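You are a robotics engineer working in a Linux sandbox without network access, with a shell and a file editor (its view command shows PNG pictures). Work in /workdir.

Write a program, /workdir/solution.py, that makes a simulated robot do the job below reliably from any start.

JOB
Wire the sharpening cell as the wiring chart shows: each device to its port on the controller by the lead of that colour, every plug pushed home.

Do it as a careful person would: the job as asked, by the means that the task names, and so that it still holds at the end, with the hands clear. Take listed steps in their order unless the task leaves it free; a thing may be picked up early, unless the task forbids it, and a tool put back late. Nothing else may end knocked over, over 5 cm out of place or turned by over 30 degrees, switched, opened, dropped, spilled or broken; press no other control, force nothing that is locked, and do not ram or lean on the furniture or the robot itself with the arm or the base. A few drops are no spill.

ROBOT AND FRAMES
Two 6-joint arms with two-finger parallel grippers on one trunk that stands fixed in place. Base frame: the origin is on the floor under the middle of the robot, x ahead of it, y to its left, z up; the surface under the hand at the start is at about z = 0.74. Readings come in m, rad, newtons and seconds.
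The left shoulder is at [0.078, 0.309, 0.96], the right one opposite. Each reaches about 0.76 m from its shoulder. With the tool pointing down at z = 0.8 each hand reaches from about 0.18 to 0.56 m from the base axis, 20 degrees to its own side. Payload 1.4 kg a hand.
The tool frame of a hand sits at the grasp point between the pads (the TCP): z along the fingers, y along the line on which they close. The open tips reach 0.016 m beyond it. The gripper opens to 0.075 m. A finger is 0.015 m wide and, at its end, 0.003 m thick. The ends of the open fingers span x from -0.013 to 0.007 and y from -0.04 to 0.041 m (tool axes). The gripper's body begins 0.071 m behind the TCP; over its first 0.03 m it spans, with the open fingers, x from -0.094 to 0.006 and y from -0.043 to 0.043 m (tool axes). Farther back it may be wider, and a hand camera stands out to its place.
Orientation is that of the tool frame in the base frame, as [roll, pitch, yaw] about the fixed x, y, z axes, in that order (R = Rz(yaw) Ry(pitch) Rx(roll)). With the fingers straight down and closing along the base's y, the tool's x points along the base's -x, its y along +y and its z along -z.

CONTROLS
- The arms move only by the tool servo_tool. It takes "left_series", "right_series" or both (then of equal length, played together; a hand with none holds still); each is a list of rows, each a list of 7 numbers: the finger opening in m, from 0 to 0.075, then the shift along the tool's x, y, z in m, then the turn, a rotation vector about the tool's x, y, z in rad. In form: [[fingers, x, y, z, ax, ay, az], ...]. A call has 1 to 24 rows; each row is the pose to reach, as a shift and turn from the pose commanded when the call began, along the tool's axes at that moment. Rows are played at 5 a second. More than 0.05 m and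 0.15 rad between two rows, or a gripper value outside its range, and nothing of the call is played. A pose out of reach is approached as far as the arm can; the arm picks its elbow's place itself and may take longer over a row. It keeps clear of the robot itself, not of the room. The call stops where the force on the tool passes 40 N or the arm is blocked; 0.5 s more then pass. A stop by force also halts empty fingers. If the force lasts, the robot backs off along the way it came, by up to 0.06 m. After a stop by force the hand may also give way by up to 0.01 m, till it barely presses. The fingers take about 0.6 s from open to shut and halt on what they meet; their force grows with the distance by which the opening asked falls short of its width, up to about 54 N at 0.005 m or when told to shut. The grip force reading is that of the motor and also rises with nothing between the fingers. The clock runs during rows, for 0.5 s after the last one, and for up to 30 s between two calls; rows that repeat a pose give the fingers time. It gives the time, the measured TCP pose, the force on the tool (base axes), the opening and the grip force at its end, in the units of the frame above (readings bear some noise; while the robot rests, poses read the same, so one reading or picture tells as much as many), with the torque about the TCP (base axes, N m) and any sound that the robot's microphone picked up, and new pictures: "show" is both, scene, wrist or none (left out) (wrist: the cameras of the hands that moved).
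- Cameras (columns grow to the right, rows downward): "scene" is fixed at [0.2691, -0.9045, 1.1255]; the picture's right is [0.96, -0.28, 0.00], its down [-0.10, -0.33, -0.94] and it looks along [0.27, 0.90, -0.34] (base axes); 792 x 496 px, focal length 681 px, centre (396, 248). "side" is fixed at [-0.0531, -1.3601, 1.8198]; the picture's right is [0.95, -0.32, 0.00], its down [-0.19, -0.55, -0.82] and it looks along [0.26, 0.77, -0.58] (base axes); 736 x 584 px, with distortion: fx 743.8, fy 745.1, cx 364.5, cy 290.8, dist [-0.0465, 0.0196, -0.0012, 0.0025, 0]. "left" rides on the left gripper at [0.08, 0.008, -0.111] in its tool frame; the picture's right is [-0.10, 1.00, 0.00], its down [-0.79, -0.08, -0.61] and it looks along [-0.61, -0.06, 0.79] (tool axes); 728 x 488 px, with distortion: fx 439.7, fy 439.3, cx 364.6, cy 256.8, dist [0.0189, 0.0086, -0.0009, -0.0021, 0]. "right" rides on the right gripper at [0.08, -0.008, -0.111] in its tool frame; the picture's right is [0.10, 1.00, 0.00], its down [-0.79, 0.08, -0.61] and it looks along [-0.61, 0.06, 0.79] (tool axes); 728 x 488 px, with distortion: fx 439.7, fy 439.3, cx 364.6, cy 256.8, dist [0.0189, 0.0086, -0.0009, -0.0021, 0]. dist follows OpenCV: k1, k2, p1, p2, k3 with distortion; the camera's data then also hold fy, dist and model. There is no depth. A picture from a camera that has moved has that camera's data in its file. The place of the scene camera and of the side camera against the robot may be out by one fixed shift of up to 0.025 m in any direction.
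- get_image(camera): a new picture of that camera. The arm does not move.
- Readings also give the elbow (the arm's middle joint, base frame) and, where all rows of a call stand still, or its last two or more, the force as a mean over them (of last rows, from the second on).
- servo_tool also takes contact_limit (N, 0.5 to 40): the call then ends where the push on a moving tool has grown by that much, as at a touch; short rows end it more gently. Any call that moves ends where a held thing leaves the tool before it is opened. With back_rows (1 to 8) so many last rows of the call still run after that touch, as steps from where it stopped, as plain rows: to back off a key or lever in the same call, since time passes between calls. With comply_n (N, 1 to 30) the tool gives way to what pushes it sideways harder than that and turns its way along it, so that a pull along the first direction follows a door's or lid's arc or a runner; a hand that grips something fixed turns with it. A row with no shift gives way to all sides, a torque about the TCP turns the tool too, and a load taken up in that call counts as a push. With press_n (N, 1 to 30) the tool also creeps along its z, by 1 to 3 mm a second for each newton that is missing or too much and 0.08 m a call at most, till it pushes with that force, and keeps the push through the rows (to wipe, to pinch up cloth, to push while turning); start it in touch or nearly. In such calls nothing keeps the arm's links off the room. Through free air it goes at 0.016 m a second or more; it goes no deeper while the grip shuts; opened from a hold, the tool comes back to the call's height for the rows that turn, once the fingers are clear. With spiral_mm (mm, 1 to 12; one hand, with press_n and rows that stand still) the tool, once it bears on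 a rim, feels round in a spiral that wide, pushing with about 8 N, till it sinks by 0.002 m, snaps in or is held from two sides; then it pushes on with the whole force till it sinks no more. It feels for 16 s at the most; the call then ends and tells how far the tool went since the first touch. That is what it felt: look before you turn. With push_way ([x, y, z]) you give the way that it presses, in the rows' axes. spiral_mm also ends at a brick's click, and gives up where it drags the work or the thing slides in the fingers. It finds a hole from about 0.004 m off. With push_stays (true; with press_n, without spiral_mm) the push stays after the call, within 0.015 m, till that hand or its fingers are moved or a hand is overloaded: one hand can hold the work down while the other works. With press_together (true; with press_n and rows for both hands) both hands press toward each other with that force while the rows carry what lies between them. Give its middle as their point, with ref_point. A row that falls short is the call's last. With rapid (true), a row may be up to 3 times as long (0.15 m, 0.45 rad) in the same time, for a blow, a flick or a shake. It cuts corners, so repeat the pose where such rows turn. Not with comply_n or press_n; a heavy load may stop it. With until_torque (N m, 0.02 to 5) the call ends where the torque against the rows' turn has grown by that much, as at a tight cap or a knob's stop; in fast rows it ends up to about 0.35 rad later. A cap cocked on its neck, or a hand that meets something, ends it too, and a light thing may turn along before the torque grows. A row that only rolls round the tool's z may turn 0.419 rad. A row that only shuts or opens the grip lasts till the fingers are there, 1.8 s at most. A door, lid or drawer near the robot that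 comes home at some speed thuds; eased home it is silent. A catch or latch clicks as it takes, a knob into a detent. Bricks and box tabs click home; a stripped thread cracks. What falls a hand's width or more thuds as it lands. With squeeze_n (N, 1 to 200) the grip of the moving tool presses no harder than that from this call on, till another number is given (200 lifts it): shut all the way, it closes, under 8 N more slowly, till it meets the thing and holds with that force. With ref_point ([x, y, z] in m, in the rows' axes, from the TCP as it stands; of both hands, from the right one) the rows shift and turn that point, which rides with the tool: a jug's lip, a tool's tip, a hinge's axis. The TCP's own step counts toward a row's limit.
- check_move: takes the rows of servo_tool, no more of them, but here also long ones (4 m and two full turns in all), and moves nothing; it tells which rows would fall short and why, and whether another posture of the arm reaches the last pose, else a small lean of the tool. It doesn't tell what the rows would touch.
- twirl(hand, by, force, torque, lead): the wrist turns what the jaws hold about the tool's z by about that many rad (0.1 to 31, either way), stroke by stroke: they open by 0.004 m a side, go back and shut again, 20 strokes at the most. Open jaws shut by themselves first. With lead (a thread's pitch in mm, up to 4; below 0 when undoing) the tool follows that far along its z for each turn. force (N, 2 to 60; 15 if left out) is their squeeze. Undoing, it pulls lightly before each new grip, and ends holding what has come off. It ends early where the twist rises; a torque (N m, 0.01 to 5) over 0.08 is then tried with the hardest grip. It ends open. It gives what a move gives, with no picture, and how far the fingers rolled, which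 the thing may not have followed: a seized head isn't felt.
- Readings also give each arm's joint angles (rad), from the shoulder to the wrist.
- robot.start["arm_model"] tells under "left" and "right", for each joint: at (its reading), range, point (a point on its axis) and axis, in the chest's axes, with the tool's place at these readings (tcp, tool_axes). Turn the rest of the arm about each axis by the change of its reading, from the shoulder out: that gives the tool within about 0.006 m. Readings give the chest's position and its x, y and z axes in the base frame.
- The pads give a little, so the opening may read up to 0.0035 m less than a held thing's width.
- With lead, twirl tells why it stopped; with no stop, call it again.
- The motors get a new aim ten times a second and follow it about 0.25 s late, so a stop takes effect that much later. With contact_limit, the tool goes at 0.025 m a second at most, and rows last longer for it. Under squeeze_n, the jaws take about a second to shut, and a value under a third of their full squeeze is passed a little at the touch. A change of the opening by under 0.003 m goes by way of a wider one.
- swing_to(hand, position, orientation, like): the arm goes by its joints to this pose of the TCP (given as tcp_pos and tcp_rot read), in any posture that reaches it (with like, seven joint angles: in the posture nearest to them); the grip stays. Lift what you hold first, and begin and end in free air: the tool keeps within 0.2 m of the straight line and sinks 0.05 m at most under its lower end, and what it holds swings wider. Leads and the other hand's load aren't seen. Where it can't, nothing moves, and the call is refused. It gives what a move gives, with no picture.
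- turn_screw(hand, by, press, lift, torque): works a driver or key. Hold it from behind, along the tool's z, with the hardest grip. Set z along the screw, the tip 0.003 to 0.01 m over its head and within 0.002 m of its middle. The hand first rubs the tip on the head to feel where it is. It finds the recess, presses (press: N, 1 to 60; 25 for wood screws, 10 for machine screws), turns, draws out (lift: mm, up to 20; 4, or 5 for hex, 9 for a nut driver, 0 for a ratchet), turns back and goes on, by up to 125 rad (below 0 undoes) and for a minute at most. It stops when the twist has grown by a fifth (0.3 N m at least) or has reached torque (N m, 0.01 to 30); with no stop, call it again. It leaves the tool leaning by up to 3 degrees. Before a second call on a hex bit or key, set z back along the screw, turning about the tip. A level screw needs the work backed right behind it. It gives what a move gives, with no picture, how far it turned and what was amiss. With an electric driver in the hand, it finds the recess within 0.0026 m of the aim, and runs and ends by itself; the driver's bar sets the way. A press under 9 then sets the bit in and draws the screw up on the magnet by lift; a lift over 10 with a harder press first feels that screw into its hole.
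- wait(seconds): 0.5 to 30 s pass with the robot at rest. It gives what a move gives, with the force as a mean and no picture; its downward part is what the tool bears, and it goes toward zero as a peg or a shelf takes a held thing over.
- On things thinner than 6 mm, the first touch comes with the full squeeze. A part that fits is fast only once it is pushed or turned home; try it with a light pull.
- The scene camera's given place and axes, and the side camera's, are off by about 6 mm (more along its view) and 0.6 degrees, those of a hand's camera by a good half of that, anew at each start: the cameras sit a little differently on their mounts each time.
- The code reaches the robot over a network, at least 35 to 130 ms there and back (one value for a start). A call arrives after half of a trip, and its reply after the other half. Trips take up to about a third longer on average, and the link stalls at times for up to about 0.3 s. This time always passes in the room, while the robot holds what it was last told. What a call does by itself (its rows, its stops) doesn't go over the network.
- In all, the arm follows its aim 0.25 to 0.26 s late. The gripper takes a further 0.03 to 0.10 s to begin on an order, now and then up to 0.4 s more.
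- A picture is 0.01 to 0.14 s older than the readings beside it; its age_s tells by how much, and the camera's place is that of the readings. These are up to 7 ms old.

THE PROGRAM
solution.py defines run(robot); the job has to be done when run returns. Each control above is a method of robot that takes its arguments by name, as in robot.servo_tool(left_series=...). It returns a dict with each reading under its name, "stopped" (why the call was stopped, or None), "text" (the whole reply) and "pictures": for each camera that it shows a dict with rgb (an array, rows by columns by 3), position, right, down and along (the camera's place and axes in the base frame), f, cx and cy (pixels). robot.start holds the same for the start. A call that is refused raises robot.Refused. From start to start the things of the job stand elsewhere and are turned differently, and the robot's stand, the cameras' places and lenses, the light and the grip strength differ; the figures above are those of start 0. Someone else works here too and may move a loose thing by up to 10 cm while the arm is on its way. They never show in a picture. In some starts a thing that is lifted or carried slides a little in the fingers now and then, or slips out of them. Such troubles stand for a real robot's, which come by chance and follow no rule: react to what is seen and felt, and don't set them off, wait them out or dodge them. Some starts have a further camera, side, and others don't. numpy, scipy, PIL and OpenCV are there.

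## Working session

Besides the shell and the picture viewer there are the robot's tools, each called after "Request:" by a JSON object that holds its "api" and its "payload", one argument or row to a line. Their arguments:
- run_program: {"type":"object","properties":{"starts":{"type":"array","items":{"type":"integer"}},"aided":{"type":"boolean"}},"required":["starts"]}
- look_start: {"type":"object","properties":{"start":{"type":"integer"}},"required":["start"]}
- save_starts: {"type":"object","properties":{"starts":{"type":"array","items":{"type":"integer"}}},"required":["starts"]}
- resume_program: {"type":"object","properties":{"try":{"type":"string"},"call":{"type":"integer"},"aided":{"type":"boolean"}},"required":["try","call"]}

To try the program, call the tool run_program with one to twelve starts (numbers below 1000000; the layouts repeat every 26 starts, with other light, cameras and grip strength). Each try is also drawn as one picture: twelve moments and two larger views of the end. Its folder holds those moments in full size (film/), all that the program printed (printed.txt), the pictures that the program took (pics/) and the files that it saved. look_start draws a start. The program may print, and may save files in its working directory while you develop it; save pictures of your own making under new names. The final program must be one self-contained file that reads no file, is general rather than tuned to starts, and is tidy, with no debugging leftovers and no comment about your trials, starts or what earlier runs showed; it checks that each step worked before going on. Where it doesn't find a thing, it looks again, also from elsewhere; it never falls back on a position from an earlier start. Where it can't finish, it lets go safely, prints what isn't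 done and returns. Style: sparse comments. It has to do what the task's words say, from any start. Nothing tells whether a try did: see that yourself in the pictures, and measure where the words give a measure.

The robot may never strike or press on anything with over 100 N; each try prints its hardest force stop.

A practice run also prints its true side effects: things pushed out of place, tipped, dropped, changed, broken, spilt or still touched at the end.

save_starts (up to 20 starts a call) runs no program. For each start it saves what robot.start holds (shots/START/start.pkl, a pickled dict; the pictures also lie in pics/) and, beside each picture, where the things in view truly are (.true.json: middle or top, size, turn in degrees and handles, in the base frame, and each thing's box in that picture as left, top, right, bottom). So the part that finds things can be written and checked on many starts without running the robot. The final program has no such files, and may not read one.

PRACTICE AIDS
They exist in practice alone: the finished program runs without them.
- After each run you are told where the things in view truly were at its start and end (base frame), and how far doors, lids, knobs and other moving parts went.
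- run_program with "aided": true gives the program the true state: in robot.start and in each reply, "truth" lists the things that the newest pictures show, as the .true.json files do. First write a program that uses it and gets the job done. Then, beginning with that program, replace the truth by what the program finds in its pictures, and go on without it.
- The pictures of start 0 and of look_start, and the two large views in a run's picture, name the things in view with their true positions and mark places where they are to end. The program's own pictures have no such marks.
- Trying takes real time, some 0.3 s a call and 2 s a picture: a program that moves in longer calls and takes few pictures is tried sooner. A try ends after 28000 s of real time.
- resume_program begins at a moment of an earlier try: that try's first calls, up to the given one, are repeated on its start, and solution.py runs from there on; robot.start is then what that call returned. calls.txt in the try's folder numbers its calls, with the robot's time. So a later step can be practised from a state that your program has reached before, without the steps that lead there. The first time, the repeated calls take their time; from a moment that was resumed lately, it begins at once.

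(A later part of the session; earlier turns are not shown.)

```bash
cd /workdir && cat src/f_plan.py src/x_dev.py
```

```text
FRONT, REAR = 0.002, 0.008
SPREAD, RELEASE, TOWING = 0.012, 0.007, 0.024


def grid(*axes):
    return [a.ravel() for a in np.meshgrid(*axes, indexing='ij')]


def short(value, want):
    return np.maximum(1 - value / want, 0) ** 2


def turn_between(A, B):
    return np.arccos(np.clip(((A[..., :3, :3] * B[..., :3, :3]).sum((-1, -2)) - 1) / 2, -1, 1))


def width_in(colour, H):
    """How wide a plug is between the pads."""
    return 2 * (np.abs(H[..., 1, :2]) @ (np.array(PLUGS[colour][0][:2]) - BEVEL) + BEVEL)


def pin_tip(colour):
    half, pin, _ = PLUGS[colour]
    return EZ * (half[2] + pin)


def effort(arm, q):
    """How near many postures come to the joints' limits and to the arm's full length."""
    margin = arm.chain.margin(q)
    return np.where(margin > 0.04, 3 * short(margin, 0.25) + 3 * short(q[:, 2] - arm.chain.lo[2], 0.6), np.inf)


def strain(arm, T, opening):
    """How awkward it is for an arm to work at each pose, by its joints, the things around and earlier failures."""
    q = arm.postures(T)
    cost = effort(arm, q) + 3 * short(arm.chain.margin(arm.postures(shifted(T, 0.03 * EZ))), 0.1)
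    ok = np.isfinite(cost) & arm.admitted(np.nan_to_num(q))
    balls = hand_balls(arm.side, round(opening, 3))
    want = np.clip(0.004 + 0.15 * (0.016 - balls[:, 2]), 0, 0.018)
    balls = placed(T[ok], balls)
    free = (np.minimum(arm.room.clearance(balls), balls[..., 2] - balls[..., 3] - TABLE) / want)[:, 12:].min(1)
    cost[ok] += np.where(free > 0.2, 6 * short(free, 1), np.inf)
    for other in arm.room.tried:
        cost += 3 * short(turn_between(T, other) + 30 * np.linalg.norm(T[:, :3, 3] - other[:3, 3], axis=1), 1.2)
    return np.where(ok, cost, np.inf), q


def seated(cal, socket, colour, yaw):
    return frame(turns(EZ, yaw) @ DOWN, cal.socket(socket) + [0, 0, PLUGS[colour][0][2]])


def insertion(arm, socket, colour, grips):
    """For each grip: how awkward it is at best to put the plug in a socket, and the plug's pose when home."""
    k, yaw = grid(np.arange(len(grips)), np.array([-90, 90] if colour == 'blue' else range(0, 360, 10)) * DEG)
    P, H = seated(arm.cal, socket, colour, yaw), grips[k]
    T = P @ inv(H)
    cost, q = strain(arm, T, 0.013 + RELEASE)
    phi = np.arctan2(H[:, 0, 2], H[:, 2, 2])
    cost[(np.abs(phi - 22 * DEG) > 28 * DEG) | (((PAD - H[:, :3, 3]) * H[:, :3, 2]).sum(1) > 0.003)] = np.inf
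    ok = np.flatnonzero(np.isfinite(cost))
    for force, price in ((11, np.inf), (15, 4), (20, 1)) if len(ok) else ():
        aims = arm.bent(q[ok], apply(H[ok], pin_tip(colour)), force)
        cost[ok[~arm.admitted(aims) | (arm.chain.margin(aims) < 0.01)]] += price
    cost += ((phi - 22 * DEG) / 0.26) ** 2 + 0.5 * np.nan_to_num(q[:, 4] - np.pi / 2) ** 2 + 0.3 * (1 + T[:, 0, 0])
    if arm.room.bow is not None:
        cost += 1.5 * (1 - P[:, :3, :3] @ arm.room.bow[0] @ arm.room.bow[1])
    best = cost.reshape(len(grips), -1).argmin(1) + np.searchsorted(k, np.arange(len(grips)))
    return cost[best], P[best]


def rear_grips(colour):
    """The grips from which a plug can be pushed home, and what speaks against each."""
    phi, psi, depth = grid(np.arange(10, 41, 5) * DEG, np.arange(4) * np.pi / 2, (REAR, REAR - 0.002))
    return held(phi, psi, depth - PLUGS[colour][0][2]), 500 * (REAR - depth)


def front_grips(colour):
    """The grips that leave a plug's rear free for the other hand, and what speaks against each."""
    phi, psi = grid(np.array([105, 120, -165, -150, -135, -120, -105, -90]) * DEG, np.arange(4) * np.pi / 2)
    return held(phi, psi, PLUGS[colour][0][2] - FRONT), end_on(phi)


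def end_on(phi):
    """The cost of holding a plug so that the hand's camera looks along it."""
    return 1.5 * np.cos(phi + 33 * DEG) ** 6


def picking(arm, plug, colour, front):
    """The best way for an arm to take a loose plug by its front or its rear: cost, tool pose and opening.

    The fingers may stand a little askew to the plug, as it turns when they shut.
    """
    half, P = PLUGS[colour][0], plug.pose
    phi, psi, skew = grid(np.arange(-175, 181, 5) * DEG, np.arange(24) * 15 * DEG, np.arange(-2, 3) * 13 * DEG)
    if front:
        cost = np.where(phi > 0, np.maximum(118 - phi / DEG, 0) / 10, np.hypot(1, np.maximum(phi / DEG + 77, 0) / 8)) ** 2
    else:
        cost = (np.maximum(phi / DEG - 108, 0) / 11) ** 2 + (np.maximum(-76 - phi / DEG, 0) / 6) ** 2
        cost += np.where((np.abs(phi / DEG - 25) < 16) & (np.abs(np.sin(2 * psi)) < 0.1), 0, 3.5)
    R = P[:3, :3] @ turns(-EZ, psi) @ turns(EX, skew) @ turns(-EY, phi)
    keep = (R[:, 2, 2] < -0.5) & (np.abs(R[:, 2, 1]) < 0.42) & (cost < 14)
    if not keep.any():
        return np.inf, None, None
    cost, phi, psi, skew, R = (a[keep] for a in (cost, phi, psi, skew, R))
    T = frame(R, apply(P, EZ * (half[2] - FRONT if front else 0.006 - half[2])) - R @ PAD)
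    opening = width_in(colour, inv(T) @ P) + SPREAD + 0.016 * np.abs(skew)

    def fingers(xs, outward, z):
        x, way, out = grid(xs, (-1, 1), outward)
        y = way * (opening[:, None] / 2 + out)
        return apply(T, np.stack(np.broadcast_arrays(x, y, z), -1))

    lift = np.maximum(arm.room.level(P[:3, 3]) - 0.0007 - fingers((-0.003, 0.006), (0.002,), 0.016)[..., 2].min(1), 0)
    T = shifted(T, np.outer(lift, EZ))
    cost += (strain(arm, T, 2 * half[1] + SPREAD)[0] + end_on(phi) + (lift / 0.004) ** 2 + np.where(lift > 0.007, np.inf, 0)
             + 1.5 * np.sin(2 * psi) ** 2 + (skew / 0.27) ** 2 + (R[:, 2, 1] / 0.28) ** 2
             + (np.arcsin(R[:, 2, 0]) + 10 * DEG) ** 2 / 0.8 ** 2
             + 3 * blocked(P[:3, 3] + 0 * T[:, :3, 3], apply(T, arm.cal.mounts[arm.hand][:3, 3]), arm.room.blocks(), 0.0)
             + 12 * clutter(plug, colour, fingers((-0.005, 0, 0.005), (-0.004, -0.001, 0.002), 0.013)))
    best = cost.argmin()
    return cost[best], T[best], opening[best]


def free_places(middle, others):
    """Places on the table at which a plug is easy to pick up, and what speaks against each."""
    dx, dy = grid((-0.11, 0.14, 0.17, 0.2), np.arange(-4, 5) * 0.035)
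    places = np.c_[middle[0] + dx, middle[1] + dy, TABLE + 0 * dx]
    cost = 7 * np.linalg.norm(places[:, :2] - [0.45, 0], axis=1) + 2 * (dx < 0) + 5 * (places[:, 0] < 0.27)
    if len(others):
        cost += 4 * short(cKDTree(others).query(places)[0], 0.07)
    return places, cost


def towing(arm, cable, others, plug):
    """The best way for an arm to take a lead by its cable, near the plug: the cost and the tool's pose."""
    tree, places, yaws, costs = cKDTree(cable), [], [], []
    for point in cable[::len(cable) // 120 + 1]:
        near = cable[tree.query_ball_point(point, 0.016)]
        spread, axes = np.linalg.eigh(np.cov(near.T, bias=True))
        place = near[np.linalg.norm(near - point, axis=1) < 0.008].mean(0)
        places.append(place)
        yaws.append(np.arctan2(axes[1, 2], axes[0, 2]))
        costs.append(6 * spread[1] / (spread[2] + 1e-9) + 100 * short(spread[2], 0.006 ** 2) + (axes[2, 2] / 0.5) ** 2
                     + ((norm(place - plug) - 0.04) / 0.06) ** 2
                     + (0 if arm.room.anchor is None else 100 * short(norm(place - arm.room.anchor), 0.12)))
    k, turn, lean = grid(np.arange(len(places)), np.array([-20, 0, 20, 160, 180, 200]) * DEG, np.arange(-2, 4) * 12 * DEG)
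    R = attitude(np.array(yaws)[k] + turn, lean)
    T = frame(R, np.array(places)[k] - R @ [0.001, 0, 0.005])
    tips = apply(T, np.c_[tuple(grid((-0.003, 0.006), (-0.5 * TOWING, 0, 0.5 * TOWING), 0.016))])
    floor = np.array([arm.room.level(place) for place in places])[k]
    lift = np.maximum(floor - 0.0015 - tips[..., 2].min(1), 0)
    T, tips = shifted(T, np.outer(lift, EZ)), tips + np.outer(lift, EZ)[:, None]
    beside = arm.room.clearance(np.insert(tips + 0.012 * EZ, 3, 0, axis=2)).min(1)
    cost = (np.array(costs)[k] + strain(arm, T, TOWING)[0] + 3 * np.sin(turn) ** 2 + 2 * lean ** 2
            + 30 * short(beside, 0.009))
    if len(others):
        cost += 12 * short(cKDTree(others).query(np.concatenate([tips, tips + 0.02 * EZ], 1))[0].min(1), 0.012)
    return cost.min(), T[cost.argmin()]


def crowding(giver, H, taker, grips, colour):
    """For each grip of the taker: how tight it is between the two hands while the plug changes hands."""
    cost = []
    for G in grips:
        worst = np.inf
        for open_giver, open_taker, back_giver, back_taker in ((0, 0, 0, 0), (0, 0.5, 0, 0), (0, 1, 0, 0), (0, 1, 0, 0.01),
                                                               (0, 1, 0, 0.025), (1, 0, 0, 0), (1, 0, 0.012, 0)):
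            a = hand_balls(giver.side, round(width_in(colour, H) + open_giver * SPREAD, 4), True)
            b = hand_balls(taker.side, round(width_in(colour, G) + open_taker * SPREAD, 4), True)
            want = 0.004 + 0.07 * (0.032 - a[:, 2, None] - b[:, 2])
            worst = min(worst, (gaps(placed(backed(np.eye(4), back_giver), a),
                                     placed(backed(H @ inv(G), back_taker), b)) / want).min())
        cost.append(8 * short(worst, 1) + 2 * (G[1, :3] @ H[1, :3]) ** 2 if worst > 0.1 else np.inf)
    return np.array(cost)


def meeting(giver, taker, grips, costs, homes, spot, anchor, shun):
    """Where two hands best meet to pass a plug: the cost, the plug's pose and the taker's grip.

    homes are the plug's later poses by each grip, spot is where the plug had best be, anchor is a point
    that its cable passes, and shun holds poses of the plug that did not work.
    """
    rng = np.random.default_rng(len(shun))
    usable = np.flatnonzero(np.isfinite(costs) & (costs < costs.min() + 4))
    if not len(usable):
        return np.inf, None, None
    k = rng.choice(usable, 16000)
    P = frame(Rot.random(len(k), random_state=rng).as_matrix(),
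              rng.uniform([0.33, -0.2, 0.89], [0.52, 0.2, 0.97], (len(k), 3)))
    for spread in (0.25, 0.12, 0.06, 0):
        poses = P @ inv(giver.plug), P @ inv(grips[k])
        qa, qb = giver.postures(poses[0]), taker.postures(poses[1])
        cost = costs[k] + effort(giver, qa) + 2 * effort(taker, qb)
        ok = np.flatnonzero(np.isfinite(cost))
        for arm, T in zip((giver, taker), poses):
            ok = ok[arm.chain.margin(arm.postures(backed(T[ok], 0.05))) > 0.05][:1500]
        if not len(ok):
            return np.inf, None, None
        P, k, cost, across = P[ok], k[ok], cost[ok], poses[1][ok, :3, 0]
        a, b = giver.lumps(qa[ok])[1], taker.lumps(qb[ok])[1]
        both, d = np.concatenate([a, b], 1), gaps(a, b)
        free = np.minimum(giver.room.clearance(both).min(1),
                          np.minimum(d[:, 6:].min((1, 2)), d[..., 6:].min((1, 2))) - 0.015)
        span = np.linalg.norm(anchor - apply(P, TAIL), axis=1)
        bend = (anchor - apply(P, TAIL)) / span[:, None]
        cost += (8 * short(free, 0.05) + np.where(free < 0.015, np.inf, 0)
                 + 3 * short((both[..., 2] - both[..., 3]).min(1) - TOP, 0.13)
                 + ((P[:, :3, 3] - spot) ** 2).sum(1) / 0.15 ** 2
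                 + np.maximum(span - 0.2, 0) ** 2 / (0.05 if giver.room.anchor is None else 0.03) ** 2
                 + 0.5 * (1 + (bend * P[:, :3, 2]).sum(1)) + 0.5 * (1 + ((bend - 0.5 * EZ) * across).sum(1))
                 + 0.15 * turn_between(P, giver.T @ giver.plug) ** 2)
        if homes is not None:
            cost += 0.15 * turn_between(P, homes[k]) ** 2
        for Q in shun:
            cost += 4 * short(turn_between(P, Q) + 5 * np.linalg.norm(P[:, :3, 3] - Q[:3, 3], axis=1), 1.2)
        best = np.argsort(cost)[:30]
        if spread:
            again = np.tile(best, 30)
            noise = rng.normal(size=(len(again), 6)) * spread * (np.arange(len(again)) >= len(best))[:, None]
            P = frame(Rot.from_rotvec(noise[:, :3]).as_matrix() @ P[again, :3, :3], P[again, :3, 3] + 0.1 * noise[:, 3:])
            k = k[again]
    return cost[best[0]], P[best[0]], grips[k[best[0]]]


def viewpoint(arm, targets, distance, shun=(), slant=0.0):
    """A pose from which the hand camera sees some places clear of the fingers, after its cost.

    slant is the wanted angle from the vertical; shun holds lines of sight to differ from.
    """
    yaw, lean, side = grid(np.arange(-90, 91, 15) * DEG, np.arange(-15, 46, 7.5) * DEG, np.arange(-2, 3) * 12 * DEG)
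    mount, R = arm.cal.mount(arm.hand), attitude(yaw, lean, side)
    ray = R @ mount[:3, :3] @ unit([0, -0.3, 1])
    T = frame(R, np.mean(targets, axis=0) - distance * ray - R @ mount[:3, 3])
    T = shifted(T, -ray * (np.maximum(0.925 - T[:, 2, 3], 0) / np.maximum(-ray[:, 2], 0.3))[:, None])
    q = arm.postures(T)
    cost = 0.4 * effort(arm, q) + 2 * (np.arccos(-ray[:, 2]) - slant) ** 2 + 0.3 * side ** 2 + 0.1 * yaw ** 2
    for other in shun:
        cost += 5 * short(np.linalg.norm(ray - other, axis=1), 0.6)
    ok = np.isfinite(cost)
    if ok.any():
        cameras = T[ok] @ mount
        seen = apply(inv(cameras), targets)
        x, y = np.abs(seen[..., 0] / seen[..., 2]), seen[..., 1] / seen[..., 2]
        hidden = np.clip(np.max([x - 0.68, -0.47 - y, y + 0.2 - 1.2 * x, y - 0.2], axis=0) / 0.1, 0, 1)
        sight = targets + np.linspace(0.1, 0.6, 7)[:, None, None, None] * (cameras[:, None, :3, 3] - targets)
        hidden = np.maximum(hidden, short(np.maximum(arm.room.clearance(np.insert(sight, 3, 0, axis=3)).min(0), 0), 0.015))
        cost[ok] += 5 * hidden.mean(1) + np.where(arm.clearance(q[ok], alone=True) > 0.02, 0, np.inf)
    return cost.min(), T[cost.argmin()]
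import pickle, time, sys, traceback
TIMES={}
np.set_printoptions(precision=3,suppress=True,linewidth=200)
NUM=[0]; LOG=[]
def show(v): return (255*np.clip(v.rgb*.75,0,1)**.8).astype(np.uint8)
def fmt(a):
    if isinstance(a,(float,np.floating)): return '%.4g'%a if abs(a)<.1 else '%.2f'%a
    if isinstance(a,np.ndarray) and a.dtype.kind=='f': return '('+' '.join(('%.3f' if np.abs(a).max()<1.001 else '%.1f')%x for x in a.ravel())+')'
    return str(a)
def say(*a):
    t=CALLS[0] if 'CALLS' in globals() else 0
    with open('log.txt','a') as f: f.write('%4d '%t+' '.join(fmt(x) for x in a)+'\n')
def gripinfo(H):
    phi,s=grip_of(H); R=turns(-EY,phi)@H[:3,:3]; off=(PAD-H[:3,3])@np.cross(EY,H[:3,2])
    return '[phi %.1f psi %.0f s %.1f off %.1f y %.1f]'%(phi/DEG,np.arctan2(R[1,0],R[0,0])/DEG,s*1e3,off*1e3,H[1,3]*1e3)
def draw_plug(im,v,colour,C,col=(255,0,255)):
    half,pin,_=PLUGS[colour]
    p,n,rad=plug_outline(v,colour,C); P=apply(C,p); uv=v.pixels(P)+n*(rad*v.f[0]/P[:,2])[:,None]
    for u in np.vstack([uv,v.pixels(apply(C,[[0,0,half[2]+pin]]))]):
        if v.inside(u,1): im[int(round(u[1])),int(round(u[0]))]=col
    return im
def crop(im,u,r=90,k=2):
    return cv2.resize(cv2.getRectSubPix(im,(2*r,2*r),(float(round(u[0]))+.5,float(round(u[1]))+.5)),None,fx=k,fy=k,interpolation=cv2.INTER_NEAREST)
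def put(n,im): cv2.imwrite(n+'.jpg',im[...,::-1],[1,93])
def dump(tag,views,colour,Cs=None,marks=()):
    n='d%04d_%s'%(CALLS[0],tag)
    with open('views.pkl','ab') as f: pickle.dump((tag,colour,Cs,[{k:getattr(v,k,None) for k in ('call','hand','T','tool','mount','fitted','q','way','hands')} for v in (views if isinstance(views,list) else [views])]),f)
    if Cs is not None:
        im=show(views)
        for C in Cs:
            try: draw_plug(im,views,colour,C)
            except Exception: pass
        return put(n,im)
    o=[]
    for v in views if isinstance(views,list) else [views]:
        im=show(v)
        try:
            draw_plug(im,v,colour,v.fitted)
            for m in marks:
                u=np.round(v.project(m)).astype(int)
                if v.inside(u,1): im[u[1],u[0]]=(0,255,255)
            o.append(crop(im,np.clip(v.pixels(v.fitted[:3,3]),90,v.size-90)))
        except Exception: o.append(cv2.resize(im,(360,360)))
    put(n,np.hstack(o))
VERBOSE=[0]; TRUTH=[None]; CALLS=[0]
def truthof(view,P,colour):
    T=TRUTH[0]
    if not T: return ''
    T=[t for t in (T['things'] if isinstance(T,dict) else T) if t['name']==colour+' plug']
    if not T: return ''
    half,pin,_=PLUGS[colour]; c=apply(P,[0,0,pin/2-.005])
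    t=min(T,key=lambda t:norm(t['centre']-c))
    return 'TRUE %s tilt %s yaw %s'%(fmt((c-t['centre'])*1e3),t.get('tilt'),t.get('yaw'))
def truths(colour):
    T=TRUTH[0]
    if not T: return ''
    return 'TRUE '+' '.join('%s t%s y%s z%s'%(t['centre'],t.get('tilt'),t.get('yaw'),t.get('foot_top_z')) for t in (T['things'] if isinstance(T,dict) else T) if t['name']==colour+' plug')
T0=time.time()
class Spy:
    def __init__(s,robot): s.r=robot; s.start=robot.start; s.Refused=robot.Refused
    def __getattr__(s,n):
        def f(**k):
            t0=time.time()
            try: r=getattr(s.r,n)(**k)
            except s.Refused as e: say('   ! REFUSED',n,str(e)[:150]); raise
            CALLS[0]+=1; TIMES[n]=round(TIMES.get(n,0)+time.time()-t0,1); TIMES['cpu']=round(time.process_time()); TIMES['sim']=r.get('time_s'); TIMES['wall']=round(time.time()-T0)
            if r.get('truth'): TRUTH[0]=r['truth']
            ex={a[:22]:str(b)[:110] for a,b in r.items() if 'out of reach' in a or 'sound' in a or 'heard' in a or 'micro' in a}
            if ex or r.get('stopped'): say('   !',n,r.get('stopped'),ex)
            return r
        return f
def job_save(job,name=None,**kw):
    rs=[a.robot for a in job.arms]
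    for a in job.arms: a.robot=None; a.reply={k:v for k,v in a.reply.items() if k!='pictures'}
    d=lambda o:{k:v for k,v in o.__dict__.items()}
    S=dict(cal={k:v for k,v in d(job.cal).items() if k!='chains'},chains={h:d(c) for h,c in job.cal.chains.items()},room=dict(tried=job.room.tried,anchor=job.room.anchor,bow=job.room.bow,plugged={k:tuple(v) for k,v in job.room.plugged.items()}),
        arms=[{k:v for k,v in d(a).items() if k not in('chain','cal','room','other')} for a in job.arms],job={k:v for k,v in d(job).items() if k not in('cal','room','arms','robot')},calls=CALLS[0],kw=kw)
    pickle.dump(S,open(name or 's%04d.pkl'%CALLS[0],'wb'))
    for a,r in zip(job.arms,rs): a.robot=r
def job_load(robot,name):
    S=pickle.load(open(name,'rb'))
    def mk(C,d): o=C.__new__(C); o.__dict__.update(d); return o
    job=mk(Job,S['job']); job.robot=robot; job.cal=mk(Calibration,S['cal']); job.cal.chains={h:mk(Chain,c) for h,c in S['chains'].items()}
    job.room=mk(Room,{'anchor':None,'bow':None,**S['room']}); job.room.cal=job.cal; job.room.plugged={k:Seat(*v) for k,v in job.room.plugged.items()}; job.arms=[mk(Arm,a) for a in S['arms']]
    for a,b in zip(job.arms,job.arms[::-1]): a.robot,a.chain,a.cal,a.room,a.other=robot,job.cal.chains[a.hand],job.cal,job.room,b
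    CALLS[0]=S['calls']; return job,S['kw']
```

```bash
cd /workdir && cat src/g_find.py dev.py ev.py
```

```text
LAMP = np.array([[0.058 + 0.023 * np.cos(a), -0.2 + 0.023 * np.sin(a), z]
                 for a in np.arange(12) * np.pi / 6 for z in (0.785, 0.872)])
# A loose plug: its pose, and pairs of a picture and the plug's pose in that picture's camera.
Plug = namedtuple('Plug', 'pose sights')


def lead_mask(view, colour, room):
    """The pixels of a lead's colour over the table, without the lamp and the lead's seated plugs."""
    mask = (view.tint(colour) > 0.5).astype(np.uint8)
    plugs = [CORNERS * [0.011, 0.011, 0.019] + [0, SOCKETS[name], TOP + 0.019]
             for name, seat in room.plugged.items() if seat.colour == colour]
    for body in [LAMP] * (colour != 'blue') + plugs:
        points = apply(inv(view.T) @ room.cal.row, body)
        if points[:, 2].min() > 0.02:
            cv2.fillConvexPoly(mask, cv2.convexHull(np.round(view.pixels(points)).astype(np.int32)), 0)
    v, u = np.nonzero(mask)
    x, y, _ = view.on_level(np.c_[u, v], TABLE).T
    mask[v, u] = (0.1 < x) & (x < room.cal.place[0] + 0.42) & (np.abs(y) < 0.7)
    return mask


def overlaps(view, room):
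    """The pairs of colours in which a picture shows the first lead lying across the second."""
    masks = {colour: cv2.morphologyEx(lead_mask(view, colour, room), cv2.MORPH_OPEN, np.ones((2, 2))) for colour in PLUGS}
    found = set()
    for upper, lower in permutations(masks, 2):
        _, _, stats, ends = cv2.connectedComponentsWithStats(cv2.dilate(masks[upper], disc(9)) & masks[lower])
        for a, b in combinations(ends[1:][stats[1:, 4] >= 4], 2):
            line = np.linspace(a, b, 11)
            if norm(a - b) < 32 and sample(masks[upper].astype(np.float32), line[4:7]).min() > 0.6:
                found.add((upper, lower))
    return found


def blobs(view, colour, room):
    """The pixels at which something of a lead's colour is as thick as a plug's body."""
    mask = lead_mask(view, colour, room)
    depth = cv2.distanceTransform(mask, cv2.DIST_L2, 5)
    v, u = np.nonzero(mask)
    thick = np.zeros(mask.shape, np.float32)
    thick[v, u] = (depth[v, u] - 0.5) * apply(inv(view.T), view.on_level(np.c_[u, v], TABLE + 0.006))[:, 2] / view.f[0]
    count, labels = cv2.connectedComponents((thick > 0.0036).astype(np.uint8))
    found = []
    for i in range(1, count):
        v, u = np.nonzero(labels == i)
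        weight = thick[v, u] - 0.0035
        if len(u) >= 8 and 0.0044 < thick[v, u].max() < 0.016:
            found.append((weight.sum() / view.scale(view.on_level([u[0], v[0]], TABLE)) ** 2,
                          np.average(np.c_[u, v], axis=0, weights=weight)))
    return [uv for _, uv in sorted(found, key=lambda blob: -blob[0])[:4]]


def crossing_point(a, uv_a, b, uv_b):
    """Where the rays through two pixels of two pictures come closest, by how much they miss, and their angle."""
    ray_a, ray_b = unit(a.rays(uv_a)), unit(b.rays(uv_b))
    normal = np.cross(ray_a, ray_b)
    depth, _, miss = np.linalg.lstsq(np.c_[ray_a, -ray_b, unit(normal)], b.T[:3, 3] - a.T[:3, 3], rcond=None)[0]
    return a.T[:3, 3] + depth * ray_a, abs(miss), norm(normal)


def cable_at_rear(view, colour, C):
    """How much more of the colour continues behind a plug's body than ahead of it, from -1 to 1."""
    half = PLUGS[colour][0]
    tint = np.maximum(cv2.dilate(view.tint(colour), disc(3)), 0.5 * view.foreign(colour))
    outline = cv2.convexHull(view.pixels(apply(C, CORNERS * half)).astype(np.float32))
    seen = []
    for way in (-1, 1):
        uv = view.pixels(apply(C, np.outer(way * (half[2] + np.arange(0.002, 0.02, 0.0015)), EZ)))
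        uv = uv[[cv2.pointPolygonTest(outline, (float(u), float(v)), True) < -2 for u, v in uv]][:6]
        seen.append(sample(tint, uv).mean() if len(uv) else 0.0)
    return float(seen[0] - seen[1])


def pointing(yaw, dip, roll=0.0):
    return turns(EZ, yaw) @ turns(EY, np.pi / 2 + dip) @ turns(EZ, roll)


def fit_loose(views, pixels, colour, centre, guess=None):
    """How well a plug fits that two pictures show at these pixels, and that plug."""
    half = PLUGS[colour][0]
    yaw, dip = grid(np.arange(24) * 15 * DEG, np.array([-50, -25, 0, 20, 40, 60, 80]) * DEG)
    along = np.r_[-half[2] - np.array([0.011, 0.007, 0.003]), np.linspace(-1, 1, 4) * (half[2] - 0.004)]
    inset = np.r_[0.001, 0.0015, 0.002, [0.004] * 4]
    spines = centre + along[:, None] * pointing(yaw, dip)[:, None, :, 2]
    misfit = 0.002 * np.abs(dip)
    for view, uv in zip(views, pixels):
        scale = view.scale(centre)
        field = outline_field(view, colour, uv, 0.04 * scale)
        outside = field(view.project(spines.reshape(-1, 3)) + uv - view.project(centre)).reshape(len(yaw), -1) / scale
        misfit += np.clip(outside + inset, 0, 0.005).sum(1)
    starts = [] if guess is None else [guess]
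    for k in np.argsort(misfit)[:25]:
        R = pointing(yaw[k], dip[k])
        if len(starts) < 3 and all(R[:, 2] @ other[:, 2] < 0.8 for other in starts):
            starts.append(R)
    shifts = [view.rays(uv) - view.rays(view.project(centre)) for view, uv in zip(views, pixels)]
    cameras = [shifted(view.T, -shift * view.f[0] / view.scale(centre)) for view, shift in zip(views, shifts)]

    def fit(P):
        P, agree, disagree = fit_plug(views, colour, P, [0.006] * 3 + [0.3] * 3, cameras, 0.003)
        rear = max(cable_at_rear(view, colour, view.fitted) for view in views)
        flat = np.exp(-(P[2, 2] ** 2 + min(P[2, 1] ** 2, P[2, 0] ** 2 + (colour == 'blue'))) / 0.15 ** 2)
        return (agree - 0.6 * disagree + 0.5 * (min(rear, 0.6) - 0.6) + 0.03 * flat,
                Plug(P, [(view, view.fitted) for view in views]))

    score, plug = max((fit(frame(R, centre)) for R in starts), key=lambda option: option[0])
    rolls = np.array([45, 90, 135] if colour == 'blue' else [30, 60]) * DEG
    rolled = [fit(plug.pose @ frame(turns(EZ, roll), np.zeros(3))) for roll in rolls if score < 0.95]
    return max([(score, plug)] + rolled, key=lambda option: option[0])


def resting(plug, colour, room):
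    """Lays a plug's pose flat if it nearly is, and on what is under it if it nearly touches that."""
    (half, pin, pin_half), P = PLUGS[colour], plug.pose
    yaw, dip = np.arctan2(P[1, 2], P[0, 2]), -np.arcsin(P[2, 2])
    if dip > 45 * DEG:
        return plug
    R = pointing(yaw, dip).T @ P[:3, :3]
    roll = np.arctan2(R[1, 0], R[0, 0])
    square = np.round(roll / (np.pi / 2)) * np.pi / 2
    P = frame(pointing(yaw, dip * (abs(dip) > 4 * DEG), roll if abs(roll - square) > 10 * DEG else square), P[:3, 3])
    lowest = min(apply(P, CORNERS * (np.array(half) - BEVEL))[:, 2].min() - BEVEL,
                 apply(P, EZ * (half[2] + pin))[2] - min(pin_half, 0.002))
    above = lowest - room.level(P[:3, 3])
    ray = P[:3, 3] - plug.sights[0][0].T[:3, 3]
    return plug._replace(pose=shifted(P, -above * ray / ray[2]) if -0.015 < above < 0.008 else P)


def find_plugs(views, colour, room, known):
    """Adds to the known plugs those that the last picture and an earlier one both show.

    Returns the places of what looks like a plug but is not yet known.
    """
    def is_new(view, uv, within):
        return all(norm(uv - view.project(plug.pose[:3, 3])) > within * view.scale(plug.pose[:3, 3]) for plug in known)

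    def open_blobs(view):
        return [uv for uv in view.blobs if is_new(view, uv, 0.016)]

    last = views[-1]
    last.blobs = blobs(last, colour, room)
    found = []
    for uv in open_blobs(last):
        pairs = [(*crossing_point(last, uv, view, other), view, other) for view in views[:-1] for other in open_blobs(view)]
        pairs = [pair for pair in pairs if pair[1] < 0.01 and pair[2] > 0.22 and TABLE - 0.025 < pair[0][2] < 0.88]
        for centre, _, _, view, other in sorted(pairs, key=lambda pair: pair[1] - 0.01 * pair[2])[:2]:
            found.append(fit_loose([last, view], [uv, other], colour, centre))
            if found[-1][0] > 0.8:
                break
    for score, plug in sorted(found, key=lambda option: -option[0]):
        say('  fit', score, plug.pose[:3, 3], plug.pose[:3, 2], plug.pose[2, :2])  #D
        if score > 0.45 and is_new(last, last.project(plug.pose[:3, 3]), 0.012):
            known.append(resting(plug, colour, room))
    return [view.on_level(uv, TABLE + 0.01) for view in views[::-1] for uv in open_blobs(view)]


def find_again(view, plug, colour, room):
    """Fits a known plug anew in a closer picture; None if it is not there any more."""
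    place = plug.pose[:3, 3]
    miss, uv = cheapest([(norm(uv - view.project(place)), uv) for uv in blobs(view, colour, room)] + [(np.inf, None)])
    if miss > 0.025 * view.scale(place):
        return None
    ray = unit(place - view.T[:3, 3])
    earlier, C = min(plug.sights, key=lambda sight: unit(place - sight[0].T[:3, 3]) @ ray)
    score, found = fit_loose([view, earlier], [uv, earlier.pixels(C[:3, 3])], colour, view.on_level(uv, place[2]),
                             plug.pose[:3, :3])
    say('  again', score, found.pose[:3, 3], found.pose[:3, 2], found.pose[2, :2])  #D
    return resting(found, colour, room) if score > 0.45 else None


def cable_end(view, colour, room, origin):
    """A place just beyond the farthest piece of a lead that a picture shows, in a list; empty if it shows none."""
    v, u = np.nonzero(cv2.morphologyEx(lead_mask(view, colour, room), cv2.MORPH_OPEN, np.ones((3, 3))))
    if len(u) < 60:
        return []
    end = max(view.on_level(np.c_[u, v], TABLE)[::5], key=lambda place: norm(place - origin))
    return [end + 0.03 * unit((end - origin) * [1, 1, 0])]


def lead_points(views, colour, room, centre):
    """The points round a centre at which three or more pictures show a lead, and none shows that it is not there."""
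    steps = np.arange(-0.18, 0.18, 0.004)
    points = np.c_[tuple(grid(centre[0] + steps, centre[1] + steps, np.arange(TABLE + 0.002, 0.88, 0.004)))]

    def near(view, mask, within):
        P = apply(inv(view.T), points)
        away = sample(cv2.distanceTransform(1 - mask.astype(np.uint8), cv2.DIST_L2, 5), view.pixels(P))
        return away < within * view.f[0] / np.maximum(P[:, 2], 0.05), view.inside(view.pixels(P))

    points = points[sum(np.logical_and(*near(view, lead_mask(view, colour, room), 0.0025)) for view in views) >= 3]
    for view in views:
        vivid, inside = near(view, view.vivid, 0.004)
        points = points[vivid | ~inside | view.covered(apply(inv(view.T), points))]
    return points


def stands(view, socket, room):
    """Whether a picture shows a plug upright in its socket."""
    seat = room.plugged[socket]
    home = seated(room.cal, socket, *seat)
    P, agree, disagree = fit_plug([view], seat.colour, home, [0.004, 0.004, 0.001, 0.12, 0.12, 0.3])
    say('stands', socket, (P - home)[:3, 3] * 1e3, 'tilt', np.arccos(-P[2, 2]) / DEG, agree, disagree, truthof(view, P, seat.colour))  #D
    return agree - 0.6 * disagree > 0.45 and -P[2, 2] > np.cos(11 * DEG) and apart(P, home)[0] < 0.012


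def clutter(plug, colour, points):
    """For many sets of points near a loose plug: the share at which the pictures show a cable or another plug."""
    local = apply(inv(plug.pose), points.reshape(-1, 3))
    maybe, seen = np.ones(len(local)), np.zeros(len(local))
    for view, C in plug.sights:
        body = np.zeros(view.sat.shape, np.uint8)
        outline = view.pixels(apply(C, CORNERS * (np.array(PLUGS[colour][0]) + 0.0008)))
        cv2.fillConvexPoly(body, cv2.convexHull(np.round(outline).astype(np.int32)), 1)
        uv = view.pixels(apply(C, local))
        hidden = np.maximum(sample(body, uv), ~view.inside(uv))
        filled = sample(view.vivid.astype(np.float32), uv) * (1 - hidden)
        maybe, seen = maybe * np.maximum(filled, hidden), np.maximum(seen, filled)
    return (maybe * seen).reshape(points.shape[:-1]).mean(-1)
import glob,json,time
from mont import *
for f in sorted(glob.glob('/workdir/src/[a-w]_*.py')): exec(compile(open(f).read(),f,'exec'))
say=lambda *a:None
np.set_printoptions(precision=4,suppress=True,linewidth=170)
def truth(s):
    T={}
    for c in ['scene','right','left','side']:
        for t in json.load(open(f'/workdir/shots/{s}/pics/000_{c}.true.json'))['things']:
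            if 'plug' in t['name']: T[(t['name'].split()[0],tuple(t['centre']))]=t
    return T
def show(v): return (255*np.clip(v.rgb*.75,0,1)**.8).astype(np.uint8)
def meas(r,h): return frame(Rot.from_euler('xyz',r[h+'_tcp_rot']).as_matrix(),r[h+'_tcp_pos'])
from PIL import Image
def dumps(run,tags=None):
    out=[]
    with open(f'/workdir/runs/{run}/views.pkl','rb') as f:
        while True:
            try: d=pickle.load(f)
            except EOFError: break
            if tags is None or d[0] in tags: out.append(d)
    return out
def view_of(run,d):
    calls=[int(l.split()[0]) for l in open(f'/workdir/runs/{run}/calls.txt') if 'get_image' in l]
    files=sorted((f for f in glob.glob(f'/workdir/runs/{run}/pics/*.png') if '/000_' not in f),key=lambda f:int(f.split('/')[-1].split('_')[0]))
    n=files[len(files)-len(calls)+calls.index(d['call'])][:-4]
    p=json.load(open(n+'.json')); p['rgb']=np.array(Image.open(n+'.png').convert('RGB'))
    v=View(p); v.__dict__.update(d); return v
def wrap(a): return (a+np.pi)%(2*np.pi)-np.pi
def lying(colour, place, yaw, level=TABLE):
    along = np.array([np.cos(yaw), np.sin(yaw), 0])
    return frame(np.c_[EZ, np.cross(along, EZ), along], [place[0], place[1], level + PLUGS[colour][0][0]])


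import pickle
def state(run,call):
    f=[f for f in sorted(glob.glob(f'/workdir/runs/{run}/s*.pkl')) if int(f[-8:-4])<=call][-1]
    ns=dict(globals()); exec(open('/workdir/src/x_dev.py').read(),ns)
    return ns['job_load'](None,f)[0]
def view_at(run,call):
    for d in dumps(run):
        for v in d[3]:
            if v['call']==call: return view_of(run,v)
def draw_plug(im,v,colour,C,col=(255,0,255)):
    half,pin,_=PLUGS[colour]
    p,n,rad=plug_outline(v,colour,C); P=apply(C,p); uv=v.pixels(P)+n*(rad*v.f[0]/P[:,2])[:,None]
    for u in np.vstack([uv,v.pixels(apply(C,[[0,0,half[2]+pin]]))]):
        if v.inside(u,1): im[int(round(u[1])),int(round(u[0]))]=col
    return im
def crop(im,u,r=90,k=2):
    return cv2.resize(cv2.getRectSubPix(im,(2*r,2*r),(float(round(u[0]))+.5,float(round(u[1]))+.5)),None,fx=k,fy=k,interpolation=cv2.INTER_NEAREST)
def grey3(m): return np.repeat((np.clip(m,0,1)*255).astype(np.uint8)[...,None],3,2)
_view_at=view_at
def view_at(run,call):
    v=_view_at(run,call)
    if v is not None: v.blocks=state(run,max(call,60)).room.blocks(False)
    return v
import sys,re,glob
# ev.py RUN [starts]: one line per event
pat=re.compile(r'SETBACK|RETAKE|DONE|NOT SEATED|END|recover|!.*(block|force|REFUSED|reach|left the)|lay down|shift|order')
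for d in sorted(glob.glob('/workdir/runs/%s_start*'%sys.argv[1]),key=lambda d:int(d.split('start')[-1])):
    if len(sys.argv)>2 and d.split('start')[-1] not in sys.argv[2:]: continue
    o=[]
    for l in open(d+'/log.txt'):
        if not pat.search(l): continue
        w=l.split(); t=' '.join(w[1:])
        if w[1]=='DONE': t='+'+w[2][0]+':'+w[3]
        elif w[1]=='END': t='END '+re.search(r"'wall': \d+",l).group(0)
        elif w[1]=='order': t=''.join(x[0] for x in re.findall(r"'(\w+)'",l)[:4])
        elif w[1]=='shift': t='TOW'
        elif w[1]=='lay': t='lay'
        else: t=re.sub(r'SETBACK (\w)\w+',r'X\1',t); t=re.sub(r'\b(the|plug|red|green|blue|yellow|servo_tool) ?','',t)[:60].replace('{}','')
        o.append(w[0]+' '+t.strip())
    print(d.split('/')[-1]+':',' | '.join(o))
```

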